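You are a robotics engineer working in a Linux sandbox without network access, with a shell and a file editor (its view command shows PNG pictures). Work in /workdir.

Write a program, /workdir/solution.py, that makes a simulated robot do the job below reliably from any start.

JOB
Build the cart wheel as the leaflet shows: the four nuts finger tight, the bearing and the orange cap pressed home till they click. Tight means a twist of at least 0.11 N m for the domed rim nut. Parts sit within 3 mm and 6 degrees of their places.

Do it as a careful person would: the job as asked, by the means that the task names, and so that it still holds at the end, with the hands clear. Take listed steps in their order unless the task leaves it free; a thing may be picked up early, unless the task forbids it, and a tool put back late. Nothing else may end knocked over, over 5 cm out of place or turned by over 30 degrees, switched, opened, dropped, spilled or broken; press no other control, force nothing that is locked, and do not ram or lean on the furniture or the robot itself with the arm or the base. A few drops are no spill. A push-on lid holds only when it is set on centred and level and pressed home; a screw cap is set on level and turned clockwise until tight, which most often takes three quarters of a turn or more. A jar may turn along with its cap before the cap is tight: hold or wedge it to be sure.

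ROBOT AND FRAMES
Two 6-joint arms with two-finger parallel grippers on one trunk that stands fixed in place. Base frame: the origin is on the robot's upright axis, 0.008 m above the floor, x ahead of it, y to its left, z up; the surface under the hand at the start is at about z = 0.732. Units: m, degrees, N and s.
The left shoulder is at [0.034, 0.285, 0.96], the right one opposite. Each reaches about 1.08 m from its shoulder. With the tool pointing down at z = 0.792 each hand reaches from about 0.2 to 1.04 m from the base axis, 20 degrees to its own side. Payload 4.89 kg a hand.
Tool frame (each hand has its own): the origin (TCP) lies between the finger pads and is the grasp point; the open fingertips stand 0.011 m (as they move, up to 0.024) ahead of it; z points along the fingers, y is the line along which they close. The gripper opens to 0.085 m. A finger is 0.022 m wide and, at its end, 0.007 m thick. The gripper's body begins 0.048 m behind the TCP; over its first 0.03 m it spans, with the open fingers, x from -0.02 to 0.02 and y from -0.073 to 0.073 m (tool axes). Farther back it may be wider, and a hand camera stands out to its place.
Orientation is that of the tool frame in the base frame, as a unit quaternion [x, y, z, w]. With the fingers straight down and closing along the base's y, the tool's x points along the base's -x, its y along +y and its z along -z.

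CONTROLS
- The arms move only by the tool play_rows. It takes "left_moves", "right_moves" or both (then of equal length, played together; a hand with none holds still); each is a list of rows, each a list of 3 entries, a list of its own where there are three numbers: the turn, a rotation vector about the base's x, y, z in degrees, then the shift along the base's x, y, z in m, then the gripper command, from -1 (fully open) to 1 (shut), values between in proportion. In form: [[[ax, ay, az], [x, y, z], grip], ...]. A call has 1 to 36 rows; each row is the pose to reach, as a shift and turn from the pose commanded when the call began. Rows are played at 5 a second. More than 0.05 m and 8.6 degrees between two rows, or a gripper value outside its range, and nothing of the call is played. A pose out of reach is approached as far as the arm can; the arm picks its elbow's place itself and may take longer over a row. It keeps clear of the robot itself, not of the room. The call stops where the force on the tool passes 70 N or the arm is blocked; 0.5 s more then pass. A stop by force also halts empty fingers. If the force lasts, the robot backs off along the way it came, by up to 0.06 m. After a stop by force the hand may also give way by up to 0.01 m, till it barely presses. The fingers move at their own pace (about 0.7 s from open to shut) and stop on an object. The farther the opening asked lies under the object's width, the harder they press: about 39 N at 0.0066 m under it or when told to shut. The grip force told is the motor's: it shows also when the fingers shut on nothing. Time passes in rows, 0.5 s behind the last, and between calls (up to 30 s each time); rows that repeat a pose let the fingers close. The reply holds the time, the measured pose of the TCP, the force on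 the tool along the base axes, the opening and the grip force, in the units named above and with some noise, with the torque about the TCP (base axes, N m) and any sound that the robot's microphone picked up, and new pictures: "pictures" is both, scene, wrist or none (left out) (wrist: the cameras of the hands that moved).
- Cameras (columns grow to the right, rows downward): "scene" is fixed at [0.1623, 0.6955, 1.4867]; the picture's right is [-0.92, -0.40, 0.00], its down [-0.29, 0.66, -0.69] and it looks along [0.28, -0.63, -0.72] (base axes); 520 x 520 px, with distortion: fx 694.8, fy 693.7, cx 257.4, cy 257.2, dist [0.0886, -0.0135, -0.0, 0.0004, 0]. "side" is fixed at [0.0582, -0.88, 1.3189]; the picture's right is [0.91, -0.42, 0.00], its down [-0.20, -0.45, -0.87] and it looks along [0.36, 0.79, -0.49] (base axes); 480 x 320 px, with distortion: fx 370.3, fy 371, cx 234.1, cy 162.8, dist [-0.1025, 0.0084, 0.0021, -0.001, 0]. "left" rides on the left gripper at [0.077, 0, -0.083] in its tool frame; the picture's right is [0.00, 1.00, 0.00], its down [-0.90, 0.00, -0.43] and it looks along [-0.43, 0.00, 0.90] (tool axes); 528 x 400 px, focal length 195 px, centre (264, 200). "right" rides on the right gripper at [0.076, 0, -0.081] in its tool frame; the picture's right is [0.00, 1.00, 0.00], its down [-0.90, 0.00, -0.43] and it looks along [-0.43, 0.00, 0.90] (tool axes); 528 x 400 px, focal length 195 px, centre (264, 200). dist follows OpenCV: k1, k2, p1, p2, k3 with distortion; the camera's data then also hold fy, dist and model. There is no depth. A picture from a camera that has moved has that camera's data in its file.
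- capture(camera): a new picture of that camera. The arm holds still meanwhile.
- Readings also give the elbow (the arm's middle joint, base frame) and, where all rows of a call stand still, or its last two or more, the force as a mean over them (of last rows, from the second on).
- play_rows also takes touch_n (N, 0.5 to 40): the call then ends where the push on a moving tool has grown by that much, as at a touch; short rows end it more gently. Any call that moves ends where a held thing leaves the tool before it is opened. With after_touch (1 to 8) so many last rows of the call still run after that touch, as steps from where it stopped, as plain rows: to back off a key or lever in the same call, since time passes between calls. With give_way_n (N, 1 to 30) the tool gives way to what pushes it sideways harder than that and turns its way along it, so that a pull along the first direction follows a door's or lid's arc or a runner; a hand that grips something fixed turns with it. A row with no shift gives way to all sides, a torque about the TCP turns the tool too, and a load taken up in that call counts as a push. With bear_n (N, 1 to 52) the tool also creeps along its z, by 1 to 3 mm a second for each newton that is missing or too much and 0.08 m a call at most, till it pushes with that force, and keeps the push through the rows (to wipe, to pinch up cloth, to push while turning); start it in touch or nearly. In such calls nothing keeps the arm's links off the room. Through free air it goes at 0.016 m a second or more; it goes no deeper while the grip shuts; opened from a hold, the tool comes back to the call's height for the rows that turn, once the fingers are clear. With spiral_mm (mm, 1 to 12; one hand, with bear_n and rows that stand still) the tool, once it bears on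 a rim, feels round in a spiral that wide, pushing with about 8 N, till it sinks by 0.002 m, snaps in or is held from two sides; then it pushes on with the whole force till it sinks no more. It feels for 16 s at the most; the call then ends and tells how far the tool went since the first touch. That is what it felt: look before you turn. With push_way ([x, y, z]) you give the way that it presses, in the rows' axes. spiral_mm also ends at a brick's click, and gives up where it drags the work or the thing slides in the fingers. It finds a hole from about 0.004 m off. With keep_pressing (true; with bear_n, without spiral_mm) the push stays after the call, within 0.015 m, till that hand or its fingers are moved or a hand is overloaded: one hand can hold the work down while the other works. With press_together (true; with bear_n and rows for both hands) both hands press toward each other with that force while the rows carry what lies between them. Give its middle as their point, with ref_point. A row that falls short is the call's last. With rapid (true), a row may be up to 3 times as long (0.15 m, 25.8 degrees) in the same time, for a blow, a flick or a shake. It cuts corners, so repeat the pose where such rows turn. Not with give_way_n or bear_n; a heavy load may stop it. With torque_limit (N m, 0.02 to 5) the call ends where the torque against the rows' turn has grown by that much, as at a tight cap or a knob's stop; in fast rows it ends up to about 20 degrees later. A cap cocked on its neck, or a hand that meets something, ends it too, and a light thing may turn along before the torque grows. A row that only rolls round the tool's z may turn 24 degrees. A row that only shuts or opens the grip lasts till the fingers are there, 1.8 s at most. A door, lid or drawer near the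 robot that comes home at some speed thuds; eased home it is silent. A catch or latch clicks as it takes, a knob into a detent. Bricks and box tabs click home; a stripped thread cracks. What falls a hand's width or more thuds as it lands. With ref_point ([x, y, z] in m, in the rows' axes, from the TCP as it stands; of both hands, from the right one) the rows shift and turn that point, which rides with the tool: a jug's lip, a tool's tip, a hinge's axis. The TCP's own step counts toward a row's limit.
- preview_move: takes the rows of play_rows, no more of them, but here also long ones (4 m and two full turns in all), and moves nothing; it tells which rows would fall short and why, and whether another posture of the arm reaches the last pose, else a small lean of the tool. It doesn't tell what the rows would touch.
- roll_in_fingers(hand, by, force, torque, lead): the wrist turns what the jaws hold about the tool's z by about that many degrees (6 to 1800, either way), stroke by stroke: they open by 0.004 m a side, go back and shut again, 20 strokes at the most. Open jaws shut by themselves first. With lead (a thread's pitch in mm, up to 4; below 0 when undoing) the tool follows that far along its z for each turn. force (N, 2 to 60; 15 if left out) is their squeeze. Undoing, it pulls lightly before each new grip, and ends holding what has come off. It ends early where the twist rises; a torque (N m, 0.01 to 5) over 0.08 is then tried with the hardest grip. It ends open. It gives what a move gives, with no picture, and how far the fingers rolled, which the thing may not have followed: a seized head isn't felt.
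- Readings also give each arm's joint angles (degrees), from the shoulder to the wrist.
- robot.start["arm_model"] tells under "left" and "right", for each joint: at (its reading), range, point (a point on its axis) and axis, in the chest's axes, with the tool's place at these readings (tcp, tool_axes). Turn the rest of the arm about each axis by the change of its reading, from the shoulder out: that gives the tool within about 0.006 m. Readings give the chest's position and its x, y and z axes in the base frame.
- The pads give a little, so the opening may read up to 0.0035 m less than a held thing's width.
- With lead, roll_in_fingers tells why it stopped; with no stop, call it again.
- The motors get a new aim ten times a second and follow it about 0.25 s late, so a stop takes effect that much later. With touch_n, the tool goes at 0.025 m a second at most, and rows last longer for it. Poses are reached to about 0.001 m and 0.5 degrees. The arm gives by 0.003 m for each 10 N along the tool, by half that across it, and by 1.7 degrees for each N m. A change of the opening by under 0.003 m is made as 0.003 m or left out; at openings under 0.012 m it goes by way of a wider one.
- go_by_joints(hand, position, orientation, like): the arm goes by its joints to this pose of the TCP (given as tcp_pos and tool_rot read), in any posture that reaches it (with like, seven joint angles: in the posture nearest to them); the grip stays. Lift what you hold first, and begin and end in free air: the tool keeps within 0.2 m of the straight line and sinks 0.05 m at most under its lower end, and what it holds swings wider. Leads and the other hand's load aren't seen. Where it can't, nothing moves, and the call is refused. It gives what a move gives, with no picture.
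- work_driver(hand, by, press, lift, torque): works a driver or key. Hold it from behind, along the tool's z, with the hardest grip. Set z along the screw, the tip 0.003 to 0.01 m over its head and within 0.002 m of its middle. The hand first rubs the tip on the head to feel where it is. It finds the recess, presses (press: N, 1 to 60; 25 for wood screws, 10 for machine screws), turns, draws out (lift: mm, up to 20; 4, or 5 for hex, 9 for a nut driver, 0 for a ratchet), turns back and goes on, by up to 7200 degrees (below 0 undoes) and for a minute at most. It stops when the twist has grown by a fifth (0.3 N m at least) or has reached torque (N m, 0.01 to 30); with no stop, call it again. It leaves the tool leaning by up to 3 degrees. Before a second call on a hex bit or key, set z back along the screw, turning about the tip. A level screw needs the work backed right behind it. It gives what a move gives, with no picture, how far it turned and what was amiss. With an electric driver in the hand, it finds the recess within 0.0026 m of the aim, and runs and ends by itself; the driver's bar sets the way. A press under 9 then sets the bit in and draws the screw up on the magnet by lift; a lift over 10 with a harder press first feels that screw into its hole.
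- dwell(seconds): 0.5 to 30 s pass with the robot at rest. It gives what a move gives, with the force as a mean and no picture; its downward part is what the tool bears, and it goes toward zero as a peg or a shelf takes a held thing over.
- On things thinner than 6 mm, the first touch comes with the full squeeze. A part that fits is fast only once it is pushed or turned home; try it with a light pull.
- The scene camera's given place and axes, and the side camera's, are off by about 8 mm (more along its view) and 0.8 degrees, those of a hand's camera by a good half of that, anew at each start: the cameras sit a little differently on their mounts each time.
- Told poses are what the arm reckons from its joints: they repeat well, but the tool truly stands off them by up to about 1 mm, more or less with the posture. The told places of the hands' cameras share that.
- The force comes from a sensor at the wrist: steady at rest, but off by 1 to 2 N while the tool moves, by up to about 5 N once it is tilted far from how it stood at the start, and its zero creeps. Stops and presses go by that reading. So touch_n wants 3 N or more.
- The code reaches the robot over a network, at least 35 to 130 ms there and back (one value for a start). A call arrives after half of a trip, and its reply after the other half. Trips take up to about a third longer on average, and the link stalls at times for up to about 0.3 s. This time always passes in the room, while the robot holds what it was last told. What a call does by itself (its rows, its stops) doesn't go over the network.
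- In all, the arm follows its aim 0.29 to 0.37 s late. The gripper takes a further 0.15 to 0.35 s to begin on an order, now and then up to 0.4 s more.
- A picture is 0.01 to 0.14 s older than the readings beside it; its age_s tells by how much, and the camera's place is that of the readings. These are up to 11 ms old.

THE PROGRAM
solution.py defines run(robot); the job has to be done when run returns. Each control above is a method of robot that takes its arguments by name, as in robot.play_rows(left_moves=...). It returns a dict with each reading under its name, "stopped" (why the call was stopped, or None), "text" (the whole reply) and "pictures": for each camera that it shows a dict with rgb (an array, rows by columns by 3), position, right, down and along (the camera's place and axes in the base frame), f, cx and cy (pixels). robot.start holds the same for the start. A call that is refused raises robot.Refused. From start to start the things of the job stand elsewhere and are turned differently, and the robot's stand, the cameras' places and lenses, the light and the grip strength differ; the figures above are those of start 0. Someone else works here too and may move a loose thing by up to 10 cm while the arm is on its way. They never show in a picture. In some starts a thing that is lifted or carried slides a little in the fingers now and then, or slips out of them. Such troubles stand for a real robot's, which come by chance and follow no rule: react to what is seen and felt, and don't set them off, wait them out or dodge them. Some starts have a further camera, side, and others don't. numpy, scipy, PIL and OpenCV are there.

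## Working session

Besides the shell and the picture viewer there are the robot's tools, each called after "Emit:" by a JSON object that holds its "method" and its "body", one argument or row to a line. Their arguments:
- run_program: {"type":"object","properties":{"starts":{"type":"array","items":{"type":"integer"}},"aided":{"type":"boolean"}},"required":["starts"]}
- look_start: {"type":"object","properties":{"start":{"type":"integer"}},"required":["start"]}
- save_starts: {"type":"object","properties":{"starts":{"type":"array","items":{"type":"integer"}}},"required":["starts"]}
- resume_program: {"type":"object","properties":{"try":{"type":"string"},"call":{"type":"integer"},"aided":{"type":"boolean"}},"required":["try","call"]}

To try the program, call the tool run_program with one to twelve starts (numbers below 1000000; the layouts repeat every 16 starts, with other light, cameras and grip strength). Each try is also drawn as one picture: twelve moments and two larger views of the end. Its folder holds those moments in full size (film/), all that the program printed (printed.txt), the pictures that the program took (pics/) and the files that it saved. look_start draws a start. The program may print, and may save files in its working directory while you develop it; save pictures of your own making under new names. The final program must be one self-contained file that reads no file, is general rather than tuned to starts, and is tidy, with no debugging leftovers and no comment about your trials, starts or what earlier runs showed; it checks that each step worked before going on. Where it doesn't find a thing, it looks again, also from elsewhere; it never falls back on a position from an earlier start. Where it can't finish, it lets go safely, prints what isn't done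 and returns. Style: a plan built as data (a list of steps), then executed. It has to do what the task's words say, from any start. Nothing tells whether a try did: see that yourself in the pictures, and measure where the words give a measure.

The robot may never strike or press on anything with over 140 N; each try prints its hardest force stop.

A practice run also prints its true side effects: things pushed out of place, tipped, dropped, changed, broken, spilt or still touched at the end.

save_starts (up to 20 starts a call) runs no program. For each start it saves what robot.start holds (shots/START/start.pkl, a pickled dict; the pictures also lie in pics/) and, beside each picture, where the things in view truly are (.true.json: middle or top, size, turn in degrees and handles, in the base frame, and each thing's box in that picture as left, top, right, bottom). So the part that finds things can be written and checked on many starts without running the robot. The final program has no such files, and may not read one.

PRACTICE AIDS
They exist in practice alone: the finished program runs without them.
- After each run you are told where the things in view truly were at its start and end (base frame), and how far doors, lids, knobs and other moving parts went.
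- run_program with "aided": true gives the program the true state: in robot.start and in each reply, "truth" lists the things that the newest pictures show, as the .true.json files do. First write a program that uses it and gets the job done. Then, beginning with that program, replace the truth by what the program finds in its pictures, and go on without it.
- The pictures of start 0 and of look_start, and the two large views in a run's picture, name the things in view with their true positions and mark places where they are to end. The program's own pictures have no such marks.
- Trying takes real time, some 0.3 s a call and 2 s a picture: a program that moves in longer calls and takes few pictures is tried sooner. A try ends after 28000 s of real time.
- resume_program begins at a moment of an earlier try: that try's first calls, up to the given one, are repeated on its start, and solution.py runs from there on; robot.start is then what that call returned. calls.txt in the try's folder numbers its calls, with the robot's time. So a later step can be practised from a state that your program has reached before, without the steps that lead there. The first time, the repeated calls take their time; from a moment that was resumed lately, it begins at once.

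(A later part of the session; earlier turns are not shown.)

```bash
cd /workdir && cat src/a_head.py && sed -n 1,420p src/f_job.py
```

```text
import contextlib
import functools
import itertools
from dataclasses import dataclass, replace

import cv2
import numpy as np
from scipy.ndimage import map_coordinates
from scipy.optimize import least_squares
from scipy.spatial.transform import Rotation

X, Y, Z = np.eye(3)
DOWN = np.diag([-1.0, 1.0, -1.0])


def unit(v):
    return v / (np.linalg.norm(v, axis=-1, keepdims=True) + 1e-12)


def rotation(vector):
    """Matrix of a rotation vector given in degrees."""
    return Rotation.from_rotvec(np.radians(vector)).as_matrix()


def rotvec(matrix):
    return np.degrees(Rotation.from_matrix(matrix).as_rotvec())


def swing(a, b):
    """Rotation vector of the shortest turn that takes direction a to direction b."""
    normal = np.cross(a, b)
    return unit(normal) * np.degrees(np.arctan2(np.linalg.norm(normal), a @ b))


def heading(degrees):
    a = np.radians(degrees)
    return np.stack([np.cos(a), np.sin(a), np.zeros_like(a)], -1)


def angle_of(v):
    return np.degrees(np.arctan2(v[1], v[0]))


def wrap(degrees, period=360):
    return (degrees + period / 2) % period - period / 2


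def apart(a, b):
    """Level distance."""
    return np.linalg.norm((np.asarray(a) - b)[..., :2], axis=-1)


def at_height(point, z):
    return np.array([point[0], point[1], z])


def grid(centre, half, step):
    """Points of a box grid around centre."""
    axes = [np.arange(-int(h / s), int(h / s) + 1) * s for h, s in np.broadcast(half, step)]
    return centre + np.stack(np.meshgrid(*axes, indexing="ij"), -1).reshape(-1, 3)


@dataclass
class Grasp:
    """A pose of the hand on a part. A rough one serves only to bring the part to a better place."""
    part: Part
    place: np.ndarray
    axes: np.ndarray
    width: float
    opening: float
    shut: float
    tips: float
    rough: bool

    def carried(self):
        """The part's points in the tool frame."""
        return (self.part.points() - self.place) @ self.axes

    def pose_for(self, foot, turn):
        """The hand's pose that has the part's foot at this place, the part turned by this matrix."""
        return foot + turn @ (self.place - self.part.foot), turn @ self.axes

    def levelled(self, spin):
        return rotation(spin * Z) @ rotation(swing(self.part.axes[:, 2], Z))


FINGERS_DOWN = np.diag([1.0, -1.0, -1.0])
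HIGH, CRUISE = 1.08, 0.052
STANDING_TILT, TIGHT = 66, 0.2
LEANS = 0, 6, -6, 12, -12, 20, -20, 30, -30, 45, -45, 55, -55

OVERVIEW = np.array([(0.52, -0.22), (0.72, -0.22), (0.8, -0.1), (0.69, 0.0), (0.52, 0.02)])

# The hand's roll, its lean and its place from the rim's foot, to have the rim all over the picture.
RIM_VIEWS = ((-120, 0 * X, (0.03, 0, 0.1)), (-60, 0 * X, (0.05, 0.08, 0.11)), (0, 25 * X, (0, 0, 0.1)),
             (0, 0 * X, (0.11, 0, 0.16)), (0, -20 * Y, (0, 0, 0.1)), (60, 0 * X, (0.05, -0.08, 0.11)),
             (120, 0 * X, (0.03, 0, 0.1)))


class Job:
    def __init__(self, robot):
        self.arms = self.left, self.right = Arm(robot, "left"), Arm(robot, "right")
        self.fitter, self.busy, self.bench, self.last_laid = self.right, self.left, None, self.right.place
        self.phases, self.chance, self.setbacks = itertools.count(60, 45), np.random.default_rng(0), 0

    # Getting about

    def body(self, arm):
        points = hand_points(arm.width if arm.load else arm.opening)
        return np.vstack([points, arm.load.carried()]) if arm.load else points

    def lifted(self, arm, place, axes, cruise=CRUISE):
        """The pose, raised till the hand and its load are clear of everything."""
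        body, bench = self.body(arm), self.bench
        lowest = max(bench.safe_height(body, place, axes, bench.obstacles()), bench.board[2] + cruise - (body @ axes[2]).min())
        return at_height(place, max(place[2], lowest)), axes

    def route(self, arm, place, axes, via=()):
        """The way up, over whatever lies between, and down to the pose."""
        step, turn = (0.035, 14) if arm.load else (0.05, 22)
        stations = [arm.aim, *via, (place, axes)]
        way = [arm.aim] + [pose for start, end in zip(stations, stations[1:]) for pose in arm.line(start, end, step, turn)]
        heights = np.array([self.lifted(arm, *pose, cruise=0 if arm.load else CRUISE)[0][2] for pose in way])
        index = np.arange(len(way))
        heights = (heights - 0.7 * step * abs(index - index[:, None])).max(1)
        heights = np.minimum(np.maximum.accumulate(heights), np.maximum.accumulate(heights[::-1])[::-1])
        way = [(at_height(p, z), a) for (p, a), z in zip(way, heights)]
        poses = arm.line(arm.aim, way[0], step, turn) + way[:1] if heights[0] > arm.aim[0][2] + 0.004 else []
        for start, end in zip(way, way[1:]):
            poses += arm.line(start, end, 1.5 * step, 25)
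        if heights[-1] > place[2] + 1e-4:
            poses += way[-1:] + arm.line(way[-1], (place, axes), 0.025, turn)
        return poses

    def travel(self, arm, place, axes, via=(), **options):
        self.make_way(arm)
        arm.glide(self.route(arm, place, axes, via), **options)

    def withdraw(self, arm):
        """Take the hand up and to its own side."""
        arm.rise(max(0.01, HIGH - arm.aim[0][2]) if self.bench is None else 0.03, step=0.04)
        pose = np.array([0.5, 1.15 * arm.base[1], HIGH]), DOWN
        arm.glide(arm.line(arm.aim, pose, 0.05, 22) if self.bench is None else self.route(arm, *pose))

    def make_way(self, arm):
        """One arm at a time is over the bench."""
        if self.busy is not arm:
            self.withdraw(self.busy)
            self.busy = arm

    def owner(self, kind):
        """The arm that fits this kind of part."""
        return self.left if kind is TYRE else self.fitter

    def arm_for(self, point, kind=None):
        """The part's own arm, unless the place is far from it and nearer to the other."""
        near = apart(point, self.owner(kind).base) < UPRIGHT_REACH
        return self.owner(kind) if near else min(self.arms, key=lambda arm: apart(point, arm.base))

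    def cheapest(self, arm, options, purpose):
        """Of (cost, poses, choice), the cheapest choice whose poses the arm reaches; after a setback, others get a turn."""
        self.make_way(arm)
        failed = []
        options = [option for option in options if option[0] < np.inf]
        for _, poses, choice in sorted(options, key=lambda option: option[0] + 15 * self.setbacks * self.chance.random()):
            wrist = poses[-1][0] - TOOL_LENGTH * poses[-1][1][:, 2]
            alike = sum(np.linalg.norm(wrist - other) < 0.02 for other in failed)
            if alike < 2 and all(arm.may_reach(*pose) for pose in poses):
                if arm.reaches(self.route(arm, *poses[0]) + poses[1:]):
                    return choice
                failed.append(wrist)
        raise Unreachable(f"the {arm.side} hand finds no way to {purpose}")

    # Looking

    def view_poses(self, arm, point, height, spread):
        """Poses with the camera over a point: one straight above it, or three in a ring."""
        options, roll_now, facing = [], arm.roll(), arm.facing(point)
        ring = height * (Z - 0.09 * X) + spread * heading(next(self.phases) + np.array([0, 120, 240]))
        for roll, pitch in itertools.product((-160, *range(-135, 136, 45), 160), (0, 18, -18, -32, -45)):
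            turn = rotation(pitch * heading(facing + 90)) @ rotation((facing + roll) * Z)
            axes, eyes = turn @ DOWN, point + ring @ turn.T
            wanted = [eye - axes @ CAMERA for eye in eyes[:3 if spread else 1]]
            poses = [self.lifted(arm, place, axes) for place in wanted]
            raised = max(pose[0][2] - place[2] for pose, place in zip(poses, wanted))
            options.append((raised * 4000 + abs(pitch) * 20 + abs(roll - roll_now) + abs(roll) / 2, poses, poses))
        return self.cheapest(arm, options, "look there")

    def views(self, point, height=0.14, spread=0.032, arm=None):
        arm, shots = arm or self.arm_for(point), []
        for pose in self.view_poses(arm, point, height, spread):
            self.travel(arm, *pose, pictures="wrist")
            shots.append(arm.shot())
        return shots

    def enough(self, look):
        """The score from which a look is believed; fainter ones count after several failed tries."""
        return look.enough * (1 - 0.025 * max(0, self.setbacks - 1))

    def inspect(self, point, half=0.045):
        """Look closely at a place, and note the small parts that rest there."""
        bench, found = self.bench, []
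        shots = self.views(at_height(point, bench.levels(point, 0.01)[0]))
        for level, look in [(level, look) for level in bench.levels(point, half) for look in bench.looks_on(level)]:
            for guess in spot(shots, look, at_height(point, level + 0.004), half):
                part = refine(shots, look, guess)
                rests = any(-0.005 - 0.0005 * self.setbacks < part.foot[2] - z < 0.015 for z in bench.levels(part.foot, 0.025))
                if part.score > self.enough(look) and rests and bench.may_hold(part):
                    found.append(replace(self.grounded(part), sure=True))
        before = [part for part in bench.loose if part.kind not in OUTLINES and abs(part.foot - point)[:2].max() < half - 0.008]
        found = distinct(found)
        for part, old in itertools.product(found, bench.loose):
            if part.kind is old.kind and apart(part.foot, old.foot) < 0.012:
                before.append(old)
                if part.kind in (WASHER, NUT) and not any(one.lying or one.leans() for one in (part, old)):
                    part.axes, part.under = old.axes, old.under
        bench.loose = [part for part in bench.loose if part not in before] + found
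        for part in found:
            if part.kind is WASHER and not part.leans():
                others = [peg for peg in bench.pegs if apart(peg, part.foot) > 0.009]
                bench.pegs = others + [part.foot - PEG_SEAT * Z] if bench.on_peg(part) else others
        return found

    def grounded(self, part):
        """The part set flat on the surface under it, unless it plainly leans."""
        levels = self.bench.levels(part.foot, 0.008)
        if part.kind is WASHER and self.bench.in_peg_row(part.foot, 0.006):
            levels.append(self.bench.board[2] + PEG_SEAT)
        level = min(levels, key=lambda z: abs(z - part.foot[2]))
        if part.leans() or part.kind in OUTLINES and part.foot[2] > level + 0.007:
            return part
        return replace(part, foot=at_height(part.foot, level), axes=rotation(angle_of(part.axes[:, 0]) * Z))

    def survey(self, spots):
        """Look down on these places of the board's frame, and note what seems to lie there."""
        bench, found, shots = self.bench, [], []
        for point in (bench.on_board(x, y) for x, y in spots):
            with contextlib.suppress(Unreachable):
                shots += self.views(point, 0.22, 0)
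                found += self.sightings(shots[-1], point - BOARD_THICKNESS / 2 * Z)
                if TYRE in bench.fitted and apart(point, bench.centre) < 0.2:
                    found += self.sightings(shots[-1], bench.centre + PLATE_TOP * Z)
        known = [part for part in bench.loose if part.kind not in OUTLINES]
        bench.loose += [part for part in distinct(found) if all(apart(part.foot, old.foot) > 0.02 for old in known)]
        return shots

    def sightings(self, shot, centre):
        """The small parts that one picture seems to show on or near the level through centre."""
        bench = self.bench
        for look in bench.looks_on(centre[2]):
            for part in spot([shot], look, centre, 0.15):
                pixel = shot.pixel(part.foot + look.height * Z)
                level = bench.levels(part.foot, 1e-6)[0] + PEG_SEAT / 2 * (look.kind is WASHER)
                part.foot = shot.on_level(pixel, level + look.height) - look.height * Z
                plain = part.score > 0.9 * self.enough(look) and shot.shows(pixel, 12)
                if plain and abs(level - centre[2]) < 0.02 and bench.may_hold(part):
                    yield part

    def seek(self, wanted, near, sweeps):
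        """The nearest small part that is wanted, as it rests now, or None. Each sweep widens the search."""
        for spots in ([], *sweeps):
            self.survey(spots)
            for guess in self.guesses(lambda part: wanted(part) or spots in SWEEPS and not part.sure,
                                      lambda part: apart(part.foot, near) - wanted(part)):
                with contextlib.suppress(Unreachable):
                    found = list(filter(wanted, self.inspect(guess.foot)))
                    if found:
                        return min(found, key=lambda part: apart(part.foot, guess.foot))
                if wanted(guess):
                    self.survey([self.bench.in_board(guess.foot)[:2]])
        return None

    def guesses(self, worth_a_look, order):
        """The noted small parts, place by place, including those that get noted meanwhile."""
        tried = []
        for _ in range(30):
            parts = [part for part in self.bench.loose if part.kind not in OUTLINES and worth_a_look(part)
                     and all(apart(part.foot, place) > 0.012 for place in tried)]
            if parts:
                tried.append(min(parts, key=order).foot)
                yield min(parts, key=order)

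    def find(self, kind, near):
        part = self.seek(lambda part: part.kind is kind, near, ([tuple(self.bench.in_board(near)[:2])], *SWEEPS))
        if part is None:
            raise Trouble(f"no {kind.name} is to be seen")
        return part

    def find_big(self, kind):
        """The tyre or the plate as it rests now: where it was last, or else as seen from high over the board."""
        bench, side = self.bench, 0.3 if kind is TYRE else -0.3
        known = [part for part in bench.loose if part.kind is kind]
        wide = [(bench.on_board(0.03, y), 0.38) for y in (side, 0, -side)]
        for guess, height in [(part.foot, None) for part in known] + wide:
            with contextlib.suppress(Unreachable):
                part = self.close_in(kind, guess, height)
                if part:
                    bench.loose = [other for other in bench.loose if other not in known] + [part]
                    return part
        raise Trouble(f"the {kind.name} is not to be seen")

    def close_in(self, kind, guess, height):
        """Follow up a sighting of a big part till the camera is right over it; None if nothing is there."""
        bench = self.bench
        for _ in range(4):
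            point = at_height(guess, bench.board[2])
            shots = self.views(point, height or 2.5 * kind.radius, 0.03, self.arm_for(point, kind))
            part = fit_round(shots, kind, bench.stances(kind, guess))
            if part.score < (0.2 if height else 0.35) or bench.in_wheel(part):
                break
            if part.score > 0.55 and apart(part.foot, guess) < 0.025 and not height:
                if kind is PLATE:
                    part.axes = part.axes @ rotation(best_turn(shots, lambda turn, _: hole_outline(part, turn)) * Z)
                return self.grounded(part)
            guess, height = part.foot, None
        return None

    def calibrate(self, arm):
        """Where the rim stands for this arm, how its camera truly sits, and what colour it sees in the board."""
        shots, centre = [], self.bench.centre
        for roll, lean, shift in RIM_VIEWS:
            options = []
            for away in (0, 12, 24):
                turn = rotation((arm.facing(centre) + roll) * Z)
                axes = rotation(away * heading(arm.facing(centre) - 90)) @ turn @ rotation(lean) @ DOWN
                place = self.lifted(arm, centre + turn @ shift, axes)[0] + 0.012 * Z
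                options.append((away, [(place, axes)], (place, axes)))
            with contextlib.suppress(Unreachable):
                self.travel(arm, *self.cheapest(arm, options, "look at the rim"), pictures="wrist")
                shots.append(arm.shot())
        if len(shots) < 4:
            raise Trouble("the rim can't be seen from enough sides")
        centre, arm.mount = fit_mount(shots, centre)
        arm.wood = median_colour(shots, centre + rings((0.11, 0), (0.14, 0))[0])
        return centre, shots

    def measure_wheel(self):
        """Look at the wheel again, as it has some play on the board."""
        bench = self.bench
        shots = self.views(bench.centre + PLATE_TOP * Z, 0.17, 0.04, self.fitter)
        edge = rings((PLATE.radius, PLATE_TOP), count=90) if PLATE in bench.fitted else DRUM_OUTLINE
        centre, score = best_place(shots, edge, grid(bench.centre, (0.02, 0.02, 0), 0.001), 1.5)
        if score < 0.25:
            raise Trouble("the wheel is not where it was")
        bench.centre = at_height(fit_outline(shots, lambda x, _: placed(edge, x, np.eye(3)), centre), bench.centre[2])
        return shots

    def measure_studs(self):
        bench, shots = self.bench, self.measure_wheel()
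        turn = best_turn(shots, lambda turn, shot: stud_outline(bench.centre, turn, shot))
        bench.stud_turn += wrap(turn - bench.stud_turn, 90)

    # Handling

    def grip_frame(self, arm, part):
        """The place and the axes from which grips on a part are laid out, and the fingertips' height over that place."""
        bench, kind, foot = self.bench, part.kind, part.foot
        if kind is WASHER:
            by_corners = part.under or bench.on_peg(part) and bench.in_tyres_way(part)
            tips = -0.003 if bench.on_peg(part) and not part.under or part.leans() else 0.0008 if part.under else kind.tips
            return foot, part.axes @ rotation(0 * Z if by_corners else WASHER_FLAT * Z), tips
        if kind in (PLATE, BEARING, CAP) and apart(foot, arm.base) > UPRIGHT_REACH + 0.08:
            # At full stretch the hand can only point straight away from the shoulder.
            ground = bench.levels(foot, kind.radius)[0] if part.leans() else foot[2]
            outward = angle_of(foot - arm.base) - 3 * np.sign(arm.base[1])
            return at_height(foot, ground), rotation(outward * Z), kind.tips if kind is PLATE else 0.0025
        return foot, part.axes, 0.0005 if part.lying else kind.tips

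    def grasps(self, arm, part):
        """The ways to grip a part, each with its cost."""
        kind, (foot, frame, tips) = part.kind, self.grip_frame(arm, part)
        flat_washer = kind is WASHER and not (part.under or part.leans() or self.bench.on_peg(part))
        for turn, lean in itertools.product(range(0, 360, 15), LEANS):
            width, shut, rough, cost = 2 * kind.radius, kind.shut, part.leans(), abs(lean) * 4
            corner = PAD_HALF * np.sin(np.radians(lean))
            shift = np.array([-0.7 * corner, 0, tips + abs(corner)])
            if part.lying:
                along, across = abs(heading(turn))[1::-1]
                width = kind.height * along + 2.2 * kind.radius * across
                rough = turn != 0 or lean not in ((0, 6) if kind is NUT else (6, 12))
                cost = cost + 3 * abs(wrap(turn, 90)) if rough else 12 - lean
                shift[0] = shift[0] if rough else kind.height / 2 - min(PAD_HALF, 0.26 * kind.height)
            elif kind is TYRE:
                width, shift[1] = TYRE.radius - TYRE_BORE, (TYRE.radius + TYRE_BORE) / 2
            elif kind is PLATE:
                width, rough = 2 * COLLAR_RADIUS, rough or lean != 0
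            elif kind is WASHER and rough:
                shift = tips * Z
            elif flat_washer:
                # Only the pads' corners get low enough on a washer that lies flat.
                if turn % 45 or abs(lean) < 20:
                    continue
                shut, rough, cost = WASHER_PINCH, True, 2 * abs(45 - abs(lean))
                shift[0] = -np.sign(lean) * PAD_HALF * np.cos(np.radians(lean))
            else:
                rough = rough or lean != 0 or turn % {WASHER: 45, NUT: 60}.get(kind, 15) != 0
            opening = kind.opening + part.lying * (width - 2 * kind.radius)
            axes = frame @ rotation(turn * Z) @ rotation(lean * Y) @ FINGERS_DOWN
            for aside in (0, -0.004, 0.004, -0.008, 0.008) if rough and not flat_washer else (0,):
                place = foot + frame @ rotation(turn * Z) @ (shift + aside * X) - fingertip(width) * axes[:, 2]
                yield (cost + 400 * rough + 1e6 * aside ** 2 + 1000 * abs(axes[2, 1]),
                       Grasp(part, place, axes, width, opening, shut, tips, rough))

    def choose_grasp(self, arm, part):
        options, blocks, roll_now = [], self.bench.obstacles(but=part), arm.roll()
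        for cost, grasp in self.grasps(arm, part):
            room = self.bench.room(grasp.place + hand_points(grasp.opening, grasp.width) @ grasp.axes.T, blocks)
            if room > 0.001:
                roll = arm.lean_and_roll(grasp.place, grasp.axes)[1]
                cost += 1e4 * max(0, 0.008 - room) + 0.05 * abs(roll - roll_now) + 0.05 * abs(roll)
                options.append((cost, [(grasp.place + 0.06 * Z, grasp.axes), (grasp.place, grasp.axes)], grasp))
        return self.cheapest(arm, options, f"grip the {part.kind.name}")

    def close_on(self, arm, part):
        """Bring the fingers round a part and shut them; low grips take their height from a touch of the ground."""
        grasp = self.choose_grasp(arm, part)
        low = abs(grasp.tips) < 0.0025 and not part.under
        hover = part.points()[:, 2].max() - part.foot[2] - grasp.tips + 0.014
        arm.opening = grasp.opening
        self.travel(arm, grasp.place + hover * Z, grasp.axes)
        if arm.lower(grasp.place - low * grasp.tips * Z, grasp.axes, 0.004 * low):
            if arm.place[2] > grasp.place[2] + 0.002:
                arm.rise(hover)
                raise Unreachable(f"the fingers met something on their way to the {part.kind.name}")
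            arm.rise(grasp.tips if low else 0.001)
        grasp.place = grasp.place + (arm.place - grasp.place) @ grasp.axes[:, 0] * grasp.axes[:, 0] * [1, 1, 0]
        arm.grip(grasp.shut)
        return grasp

    def slide(self, arm, part):
        """Slide a part under a light press of the fingertips: toward the arm if it is far off, else into the open."""
        bench, points, options = self.bench, part.points(), []
        blocks = bench.obstacles(but=part)
        if apart(part.foot, arm.base) > UPRIGHT_REACH:
            back = angle_of(arm.base - part.foot)
            way = 0.05 * heading(back)
        else:
            back = angle_of(part.foot - bench.centre)
            way = max(0.016 * heading(np.arange(0, 360, 15)),
                      key=lambda way: sum(bench.room(points + k * way, blocks) for k in (0.25, 0.5, 1)))
        for turn, lean, ahead in itertools.product(range(0, 360, 15), (0, 15, 30, 45, 55), (0, 0.4, 0.65, 0.85)):
            axes = rotation(lean * heading(back + 90)) @ rotation((back + turn) * Z) @ DOWN
            hand = hand_points(0) @ axes.T
            touch = at_height(part.foot, points[:, 2].max()) + ahead * part.kind.radius * unit(way)
            place = touch - hand[hand[:, 2] < hand[:, 2].min() + 0.0005].mean(0)
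            room = min(bench.room(place + k * way + hand, blocks) for k in (0, 0.5, 1))
            if room > 0:
                poses = [(place + 0.02 * Z, axes), (place - 0.004 * Z, axes)]
                options.append((lean + 50 * ahead - 1e4 * min(room, 0.005), poses, (place, axes)))
        place, axes = self.cheapest(arm, options, f"get at the {part.kind.name}")
        arm.opening = 0
        self.travel(arm, place + 0.02 * Z, axes)
        if arm.lower(place, axes, min(0.012, part.kind.height) + 0.001):
            pressed = arm.aim[0] - 0.0018 * Z
            arm.move(pressed)
            arm.move(pressed + way, step=0.002, touch_n=10)
        arm.rise(0.02)
        part.foot = part.foot + way

    def take(self, arm, part):
        """Grip a part and lift it; tells whether the fingers got it."""
        try:
            grasp = self.close_on(arm, part)
        except Unreachable:
            if not (part.kind is WASHER or self.setbacks % 2 and part.kind is not TYRE):
                raise
            self.slide(arm, part)
            return False
        if arm.holds(grasp):
            if grasp.rough and part.kind is NUT:
                arm.grip(arm.width - 0.003)
            arm.rise(0.009, step=0.0015 if part.kind is TYRE else 0.004)
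        if arm.holds(grasp):
            arm.load = grasp
            self.bench.loose = [other for other in [*self.bench.loose, part.under] if other not in (part, None)]
        else:
            arm.grip(grasp.opening)
            arm.rise(0.02)
            part.axes, part.under = rotation(10 * (part.kind is WASHER) * Z) @ part.axes, None
        return arm.load is grasp
```

```bash
cd /workdir && sed -n 420,880p src/f_job.py
```

```text
        return arm.load is grasp

    def put_down(self, arm, turns, lying):
        """Set the held part on a free place of the board, turned by one of the given matrices."""
        bench, grasp = self.bench, arm.load
        kind, blocks, options = grasp.part.kind, bench.obstacles(), []
        release = min(FULL_OPENING, arm.width + 0.011)
        hand = hand_points(release, arm.width)
        size = max(kind.radius, kind.height / 2)
        places = [bench.on_board(x, y) for x, y, _ in grid(0, (*(BOARD_HALF - size - 0.02), 0), 0.03)]

        def drawback(place):
            crowded = max(0, 0.05 + size - bench.room(place[None], blocks))
            near_wheel = max(0, 0.17 + size - apart(place, bench.centre))
            near_base = max(0, 0.42 - apart(place, arm.base))
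            far_off = max(0, *(apart(place, one.base) - UPRIGHT_REACH + 0.03 for one in (arm, self.owner(kind))))
            return 3000 * crowded + 1e4 * (near_wheel + far_off) + 500 * near_base + 200 * apart(place, arm.place)

        for place in sorted(places, key=drawback)[:16]:
            for cost, turn in turns(place):
                tcp, axes = grasp.pose_for(np.zeros(3), turn)
                load = tcp + grasp.carried() @ axes.T
                lowest = min(load[:, 2].min(), (tcp + hand @ axes.T)[:, 2].min())
                tcp += place - at_height(load.mean(0), lowest)
                room = bench.room(tcp + hand @ axes.T, blocks)
                if room > 0.003:
                    cost += drawback(place) + 3000 * max(0, 0.02 - room) + 0.1 * np.linalg.norm(rotvec(turn))
                    level = rotation(-arm.lean_and_roll(tcp, axes)[0]) @ axes
                    poses = [(tcp + 0.04 * Z, level), (tcp + 0.04 * Z, axes), (tcp, axes)]
                    options.append((cost, poses, (place, turn, poses)))
        place, turn, (above, _, (tcp, axes)) = self.cheapest(arm, options, f"set the {kind.name} down")
        self.travel(arm, tcp + 0.012 * Z, axes, [above])
        arm.lower(tcp, axes, 0.008, force=3)
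        resting = turn @ grasp.part.axes if lying == grasp.part.lying else rotation(
            (angle_of(axes[:, 1]) + 90 + 30 * (arm.width > NUT_CORNERS)) * Z)
        arm.let_go(release)
        bench.loose.append(Part(kind, place, resting, lying))
        arm.rise(0.02)
        return place

    def hang_up(self, arm):
        """Put the held washer on an outer peg, its corners over the flats of one that hangs there already."""
        bench, grasp, choices = self.bench, arm.load, []
        for peg in bench.pegs:
            under = next((part for part in bench.loose if apart(peg, part.foot) < 0.025), None)
            washer = Part(WASHER, peg + PEG_SEAT * Z, np.eye(3), under=under)
            if not bench.in_tyres_way(washer) and (under is None or bench.on_peg(under) and not under.under):
                choices.append(washer)
        if not choices:
            return None
        washer = min(choices, key=lambda washer: apart(washer.foot, arm.place) + bool(washer.under))
        spins = np.arange(-180, 180, 45.0)
        if washer.under:
            spins += wrap(angle_of(washer.under.axes[:, 0]) + WASHER_FLAT - angle_of(grasp.part.axes[:, 0]), 45)
        hand, blocks = hand_points(WASHER.opening + 0.003, arm.width), bench.obstacles(but=washer.under or washer)

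        def crowding(place, axes):
            room = bench.room(place + hand @ axes.T, blocks)
            return -1e4 * min(0.008, room) if room > 0 else np.inf

        try:
            place, axes = self.offer(arm, washer.foot + 0.004 * Z, spins, crowding)
        except Unreachable:
            return None
        arm.lower(place, axes, 0.001, force=3)
        arm.let_go(WASHER.opening)
        washer.axes = axes @ grasp.axes.T @ grasp.part.axes
        bench.loose = [part for part in bench.loose if part is not washer.under] + [washer]
        arm.rise(0.02)
        return washer.foot

    def park(self, arm):
        """Lay the held part aside where the fingers can get round it."""
        grasp = arm.load

        def turns(place):
            for turn in map(grasp.levelled, range(-180, 180, 30)):
                awkward = abs(wrap(angle_of(-turn @ grasp.part.axes[:, 0]) - arm.facing(place))) > 125
                yield 200 * (grasp.part.lying and awkward), turn

        place = self.hang_up(arm) if grasp.part.kind is WASHER else None
        return self.put_down(arm, turns, grasp.part.lying) if place is None else place

    def stand_up(self, arm):
        """Tip the hand over, so that the part which lay along its x is set on its foot."""
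        grasp = arm.load

        def turns(place):
            for aside in range(30, 151, 20):
                yaw = rotation((arm.facing(place) - np.sign(arm.base[1]) * aside) * Z)
                yield abs(aside - 90) / 2, yaw @ rotation(-STANDING_TILT * Y) @ FINGERS_DOWN @ grasp.axes.T

        return self.put_down(arm, turns, False)

    def fetch(self, kind):
        """Get a part of this kind upright into its own hand, after laying or standing it in the open if need be."""
        near = self.last_laid if self.setbacks else self.fitter.place
        for _ in range(12):
            part = self.find_big(kind) if kind in OUTLINES else self.find(kind, near)
            arm = self.busy
            if not self.take(arm, part):
                near = part.foot
            elif part.lying and not arm.load.rough and arm is self.owner(kind):
                near = self.stand_up(arm)
            elif arm.load.rough or arm is not self.owner(kind):
                near = self.park(arm)
            else:
                return arm.load
        raise Trouble(f"the {kind.name} does not come upright into the hand")

    def offer(self, arm, foot, spins=range(-180, 180, 15), cost=lambda place, axes: 0):
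        """Bring the held part level over its seat, its foot a little above this place."""
        grasp, options = arm.load, []
        for spin in spins:
            pose = grasp.pose_for(foot, grasp.levelled(spin))
            options.append((cost(*pose) + 0.1 * abs(spin), [(pose[0] + 0.03 * Z, pose[1]), pose], pose))
        place, axes = self.cheapest(arm, options, f"bring the {grasp.part.kind.name} to its seat")
        self.travel(arm, place + 0.008 * Z, axes, self.round_hub(arm, place))
        return place, axes

    def across_radius(self, place, axes):
        """Zero where the fingers close along the wheel's round."""
        return 100 * abs(axes[:, 1] @ unit((place - self.bench.centre) * [1, 1, 0]))

    def off_gap(self, axes):
        """By how many degrees the fingers' line is off a gap between the studs."""
        return abs(wrap(angle_of(axes[:, 1]) - self.bench.stud_turn - 45, 90))

    def round_hub(self, arm, place):
        """A station that keeps a small part from passing over the open hub."""
        along = unit((place - arm.place) * [1, 1, 0])
        aside = np.cross(Z, along)
        to_hub = self.bench.centre - place
        if arm.load.part.kind not in (WASHER, NUT) or to_hub @ along > 0 or abs(to_hub @ aside) > 0.04:
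            return []
        return [(at_height(self.bench.centre - np.copysign(0.065, to_hub @ aside) * aside, place[2]), arm.aim[1])]

    def insert(self, arm, place, axes, depth, enough, spiral=3, tries=2):
        """Lower the held part by up to depth below place, feeling for the way in; tells how far it went."""
        if not arm.lower(place, axes, force=3):
            arm.lower(place - depth * Z, axes, 0.003, force=3)
        for _ in range(tries):
            if place[2] - arm.place[2] < enough:
                arm.feel_round(spiral)
        return place[2] - arm.place[2]

    def feel_height(self, point, force=4, hover=0.015, opening=0.0):
        """The height at which the fingertips touch, coming down on a point of the wheel."""
        arm = self.fitter
        arm.opening = opening
        place = point + fingertip(opening) * Z
        outward = angle_of(point - self.bench.centre) if opening else self.bench.stud_turn + 45
        turns = [rotation((outward + turn) * Z) @ DOWN for turn in range(0, 360, 180 if opening else 90)]
        axes = min(turns, key=lambda axes: abs(arm.lean_and_roll(place, axes)[1]))
        self.travel(arm, place + hover * Z, axes)
        arm.lower(place, axes, 0.008, force)
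        return arm.place[2] - fingertip(opening)

    def press_home(self, kind):
        """Press on the part in the hub till it clicks, and check that it is down."""
        arm, point = self.fitter, self.bench.centre + TOPS[kind] * Z
        height = self.feel_height(point + 0.003 * Z)
        if abs(height - point[2] - 0.001) > 0.003:
            self.take_back(kind, height)
        for force in (20, 35, 50):
            arm.play([arm.aim] * 8, bear_n=force)
            clicked = any(word in arm.reply["text"] for word in ("snap", "click"))
            if clicked:
                break
        height = arm.place[2] - fingertip(0)
        arm.move(arm.place + 0.02 * Z, step=0.008)
        if height > point[2] + (0.002 if clicked else 0.0004):
            raise Trouble(f"the {kind.name} did not click home")

    def take_back(self, kind, top):
        """Take out a part that sits askew in the hub, to put it in anew."""
        self.bench.fitted.remove(kind)
        self.take(self.fitter, Part(kind, at_height(self.bench.centre, top - kind.height), np.eye(3)))
        raise Trouble(f"the {kind.name} does not sit square in its seat")

    # Steps

    def find_rim(self):
        """Spot the rim from high up, choose the arm that reaches all its studs, and measure it with that arm."""
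        arm, shots, self.bench = self.right, [], None
        self.make_way(arm)
        arm.opening = FULL_OPENING
        arm.rise(max(0.01, HIGH - arm.aim[0][2]), step=0.04)
        for x, y in OVERVIEW + self.chance.uniform(-0.04, 0.04, OVERVIEW.shape) * bool(self.setbacks):
            arm.glide(arm.line(arm.aim, (np.array([x, y, HIGH - 0.02]), DOWN), 0.05, 22), pictures="wrist")
            shots.append(arm.shot())
        space = grid(np.array([0.63, 0, 0.752]), (0.32, 0.34, 0.025), (0.005, 0.005, 0.008))
        self.bench = Bench(best_place(shots, RIM_OUTLINE, space, 2)[0])
        near = apart(self.bench.centre, arm.base) + STUD_CIRCLE < UPRIGHT_REACH
        arm = self.fitter = arm if near else min(self.arms, key=lambda arm: apart(self.bench.centre, arm.base))
        centre, shots = self.calibrate(arm)
        bench = self.bench = Bench(centre)
        bench.stud_turn = best_turn(shots, lambda turn, shot: stud_outline(centre, turn, shot))
        quarters = bench.stud_turn - 45 + np.array([-90, 0, 90])
        bench.align(shots, quarters[heading(quarters) @ centre > 0])
        between = bench.on_board(0, np.copysign(STUD_CIRCLE, arm.base[1]), DRUM_TOP)
        centre[2] = self.feel_height(between) - DRUM_TOP
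        arm.rise(0.03)

    def calibrate_helper(self):
        arm = self.left if self.fitter is self.right else self.right
        arm.offset = self.calibrate(arm)[0] - self.bench.centre

    def find_small_parts(self):
        bench = self.bench
        bench.align(self.survey(SWEEPS[0]), [angle_of(bench.board_axes[:, 0])])
        washers = [part for part in bench.loose if part.kind is WASHER and bench.in_peg_row(part.foot, 0.015)]
        for washer in washers:
            washer.foot[2], washer.axes = bench.board[2] + PEG_SEAT, bench.board_axes
        bench.pegs = [at_height(washer.foot, bench.board[2]) for washer in washers]

    def clear_tyre_seat(self):
        """Move aside what the tyre would cover, so that it can be taken later."""
        bench = self.bench
        for peg in sorted(bench.pegs, key=lambda peg: peg[1]):
            self.inspect(peg)
        for _ in range(20):
            part = self.seek(bench.in_tyres_way, self.busy.place, [ROUND_THE_RIM])
            if part is None:
                return
            if self.take(self.busy, part):
                self.inspect(self.park(self.busy))
        raise Trouble("parts are still in the tyre's way")

    def fit_tyre(self):
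        bench, arm = self.bench, self.left
        if TYRE not in bench.fitted:
            self.fetch(TYRE)
            arm.rise(0.03, step=0.006)
            pose = self.offer(arm, bench.centre + arm.offset + DRUM_TOP * Z,
                              cost=lambda place, axes: 300 * apart(place, arm.base) + self.off_gap(axes))
            if self.insert(arm, *pose, TYRE.tips - 0.003, 0.008, spiral=6) < 0.008:
                raise Trouble("the tyre does not go over the rim")
            arm.let_go(0.062)
            bench.fitted.append(TYRE)
            arm.rise(0.04)
        top = bench.centre + DRUM_TOP * Z
        sides = top + 0.1 * heading(self.fitter.facing(top) + np.array([-95, 95]))
        if max([self.feel_height(side, 12, 0.05) for side in sides]) > top[2] + 0.003:
            raise Trouble("the tyre is not down on the rim")

    def fit_plate(self):
        bench, arm = self.bench, self.fitter
        if PLATE in bench.fitted:
            return
        plate = self.find_big(PLATE) if self.setbacks else None
        if plate and apart(plate.foot, bench.centre) < TYRE.radius + PLATE.radius and self.take(self.busy, plate):
            self.park(self.busy)
        self.measure_studs()
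        grasp = self.fetch(PLATE)
        spin = wrap(bench.stud_turn - angle_of(grasp.levelled(0) @ grasp.part.axes[:, 0]), 90)
        pose = self.offer(arm, bench.centre + HUB_TOP * Z, spin + np.array([-180, -90, 0, 90]))
        depth = HUB_TOP - DRUM_TOP
        if self.insert(arm, *pose, depth, depth - 0.006) < depth - 0.006:
            raise Trouble("the face plate does not go over the studs")
        arm.let_go(PLATE.opening)
        bench.fitted.append(PLATE)
        arm.rise(0.04)

    def fit_washer(self, stud):
        bench, arm = self.bench, self.fitter
        seat = bench.stud(stud) + PLATE_TOP * Z
        if not (self.setbacks and self.washers_on(seat)):
            self.fetch(WASHER)
            pose = self.offer(arm, bench.stud(stud) + STUD_TOP * Z, cost=self.across_radius)
            depth = pose[0][2] - fingertip(0.021) - seat[2]
            if self.insert(arm, *pose, depth - 0.005, depth - 0.004) < depth - 0.004:
                raise Trouble("the washer does not go over the stud")
            arm.let_go(0.032)
            arm.rise(0.02)
        count = self.washers_on(seat)
        if count > 1 and self.take(arm, Part(WASHER, seat, np.eye(3), under=Part(WASHER, seat, np.eye(3)))):
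            self.park(arm)
        if count != 1:
            raise Trouble(f"the stud seems to have {count} washers on it")
        bench.on_studs[stud].append(WASHER)

    def washers_on(self, seat):
        """How many washers are on a stud: the camera tells whether there is one, the fingers feel how high they lie."""
        if self.ring_score(seat + (WASHER.height + 0.001) * Z, WASHER.radius, 0.002) < 0.4:
            return 0
        top = self.feel_height(seat + WASHER.height * Z, opening=0.014)
        if top < seat[2] + 1.25 * WASHER.height:
            return 1
        plate = self.feel_height(self.bench.centre + rotation(45 * Z) @ (seat - self.bench.centre))
        return 2 if top > plate + 1.5 * WASHER.height else 1

    def fit_nut(self, stud):
        arm, point = self.fitter, self.bench.stud(stud)
        nut = self.nut_on(point) if self.setbacks else None
        self.screw_down(arm, self.close_on(arm, nut) if nut else self.start_nut(point))
        nut = self.nut_on(point)
        if nut and nut.foot[2] > point[2] + PLATE_TOP + WASHER.height + 0.002:
            grasp = self.close_on(arm, nut)
            arm.unscrew()
            arm.load = grasp if arm.width < 0.016 else None
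            raise Trouble("the nut jammed on its way down")
        if not nut:
            raise Trouble("the nut is not on its stud")
        self.bench.on_studs[stud].append(NUT)

    def nut_on(self, stud):
        """The nut on a stud as a touch finds it, if there is one."""
        top = self.feel_height(stud + (STUD_TOP + 0.007) * Z, hover=0.02)
        return Part(NUT, at_height(stud, top - NUT.height), np.eye(3)) if top > stud[2] + STUD_TOP + 0.003 else None

    def start_nut(self, stud):
        arm = self.fitter
        grasp = self.fetch(NUT)
        pose = self.offer(arm, stud + STUD_TOP * Z, range(-180, 180, 5), lambda *pose: 10 * abs(arm.lean_and_roll(*pose)[1] - 155))
        if not 0.0008 < self.insert(arm, *pose, 0.007, 0.009, spiral=2, tries=1) < 0.009:
            raise Trouble("the nut does not find its stud")
        arm.load = None
        return grasp

    def screw_down(self, arm, grasp):
        """Turn the nut in long strokes, gripping anew across its flats, till it is tight."""
        lowest = self.bench.centre[2] + PLATE_TOP + WASHER.height + NUT.tips + fingertip(grasp.width)
        for _ in range(10):
            if not arm.holds(grasp):
                raise Trouble("the nut has left its stud")
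            if arm.twist(max(3, arm.roll() + 145), torque_limit=0.1):
                while arm.torque[2] < TIGHT and arm.roll() > -165:
                    arm.twist(3)
            tight, on_corners = arm.torque[2] >= TIGHT, arm.width > NUT_CORNERS
            arm.grip(0.022)
            if tight:
                return arm.rise(0.03)
            if arm.aim[0][2] < lowest:
                arm.rise(lowest - arm.aim[0][2])
            arm.twist(30 * on_corners - 60 * int((165 - arm.roll()) / 60))
            arm.grip(NUT.shut)
        raise Trouble("the nut does not come tight")

    def set_in_hub(self, kind, depth):
        bench, arm = self.bench, self.fitter
        if kind in bench.fitted:
            return
        if not (self.setbacks and self.fell_into_seat(kind)):
            self.fetch(kind)
            pose = self.offer(arm, bench.centre + HUB_TOP * Z, cost=lambda place, axes: self.off_gap(axes))
            if self.insert(arm, *pose, depth, depth - 0.0018) < depth - 0.003:
                raise Trouble(f"the {kind.name} does not go into its seat")
            arm.let_go(kind.opening)
        bench.loose = [part for part in bench.loose if part.kind is not kind]
        bench.fitted.append(kind)
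        arm.rise(0.025)

    def fell_into_seat(self, kind):
        """Whether a part is in the hub already; of the tube, only the bore shows there."""
        centre = self.bench.centre
        if kind is TUBE:
            return self.ring_score(centre + TOPS[TUBE] * Z, TUBE_BORE, 0.001) > 0.68
        return any(part.kind is kind and apart(part.foot, centre) < 0.003 for part in self.inspect(centre))

    def ring_score(self, middle, radius, play):
        """How plainly a level circle shows about here."""
        places = grid(middle, (play, play, play / 2), 0.0005)
        return best_place(self.views(middle, arm=self.fitter), rings((radius, 0)), places, 1)[1]

    def fit_tube(self):
        self.set_in_hub(TUBE, TUBE.tips)

    def fit_bearing(self):
        self.set_in_hub(BEARING, BEARING.tips)
        self.press_home(BEARING)

    def fit_cap(self):
        self.set_in_hub(CAP, 0.004)
        self.press_home(CAP)

    def hands_clear(self):
        self.withdraw(self.busy)

    def recover(self):
        """After a step has failed: lay aside what is still held, and note where something has fallen."""
        for arm in self.arms:
            if arm.load and arm.holds(arm.load):
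                arm.rise(0.02, step=0.005)
                self.last_laid = self.park(arm)
            elif arm.load:
                part, foot = arm.load.part, arm.lost_at + arm.axes @ arm.load.carried().mean(0)
                self.last_laid = at_height(foot, self.bench.levels(foot, 1e-6)[0])
                self.bench.loose.append(Part(part.kind, self.last_laid, rotation(self.chance.uniform(0, 360) * Z)))
                arm.let_go(part.kind.opening)
                arm.rise(0.02)
            elif arm.opening <= WASHER.shut and arm.width > arm.opening + 0.001:
                arm.grip(arm.width + 0.008)

    def give_up(self):
        """Set down what is held where it is, and take the hands away."""
        for arm in self.arms:
            with contextlib.suppress(Trouble):
                if arm.load:
                    arm.move(at_height(arm.aim[0], self.bench.board[2]), step=0.004, touch_n=6)
            with contextlib.suppress(Trouble):
                arm.let_go(arm.width + 0.01)
                self.withdraw(arm)


ROUND_THE_RIM = [(0.05, 0.07), (-0.13, 0.07), (-0.13, -0.14), (0.04, -0.15)]
SWEEPS = (
    [*ROUND_THE_RIM, (0.09, -0.44), (-0.11, -0.48), (-0.12, -0.31)],
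    [(x, y) for x, ys in ((-0.17, (0.2, 0, -0.2, -0.4, -0.6)), (0, (-0.58, -0.38, -0.2, 0, 0.2)),
                          (0.15, (0.15, -0.05, -0.25)), (0.2, (-0.42, -0.6))) for y in ys],
    [(-0.17, 0.38), (0, 0.36), (0.13, 0.34), (0.1, 0.52), (-0.1, 0.54)],
)

PLAN = [
    ("find the rim", Job.find_rim),
    ("measure the rim with the other hand", Job.calibrate_helper),
    ("find the tyre", Job.find_big, TYRE),
    ("find the face plate", Job.find_big, PLATE),
    ("find the small parts", Job.find_small_parts),
    ("make room for the tyre", Job.clear_tyre_seat),
    ("put the tyre on the rim", Job.fit_tyre),
    ("put on the face plate", Job.fit_plate),
    ("measure the studs", Job.measure_studs),
    *[(f"put on washer {k + 1}", Job.fit_washer, k) for k in range(4)],
    ("measure the studs", Job.measure_studs),
    *[(f"screw on nut {n + 1}", Job.fit_nut, k) for n, k in enumerate((0, 2, 1, 3))],
    ("measure the hub", Job.measure_wheel),
    ("put in the spacer tube", Job.fit_tube),
    ("press in the bearing", Job.fit_bearing),
    ("press on the cap", Job.fit_cap),
    ("take the hands clear", Job.hands_clear),
]
TRIES = 8


def carry_out(job, action, *arguments):
    """Try a step till it works; tells whether it did."""
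    for job.setbacks in range(TRIES):
        try:
            job.recover()
            action(job, *arguments)
            return True
        except Trouble as trouble:
            print(trouble)
    return False


def run(robot):
    job = Job(robot)
    for index, (_, *step) in enumerate(PLAN):
        if not carry_out(job, *step):
            job.give_up()
            print("Not done:", "; ".join(name for name, *_ in PLAN[index:]))
            return
    print("The wheel is built.")
```

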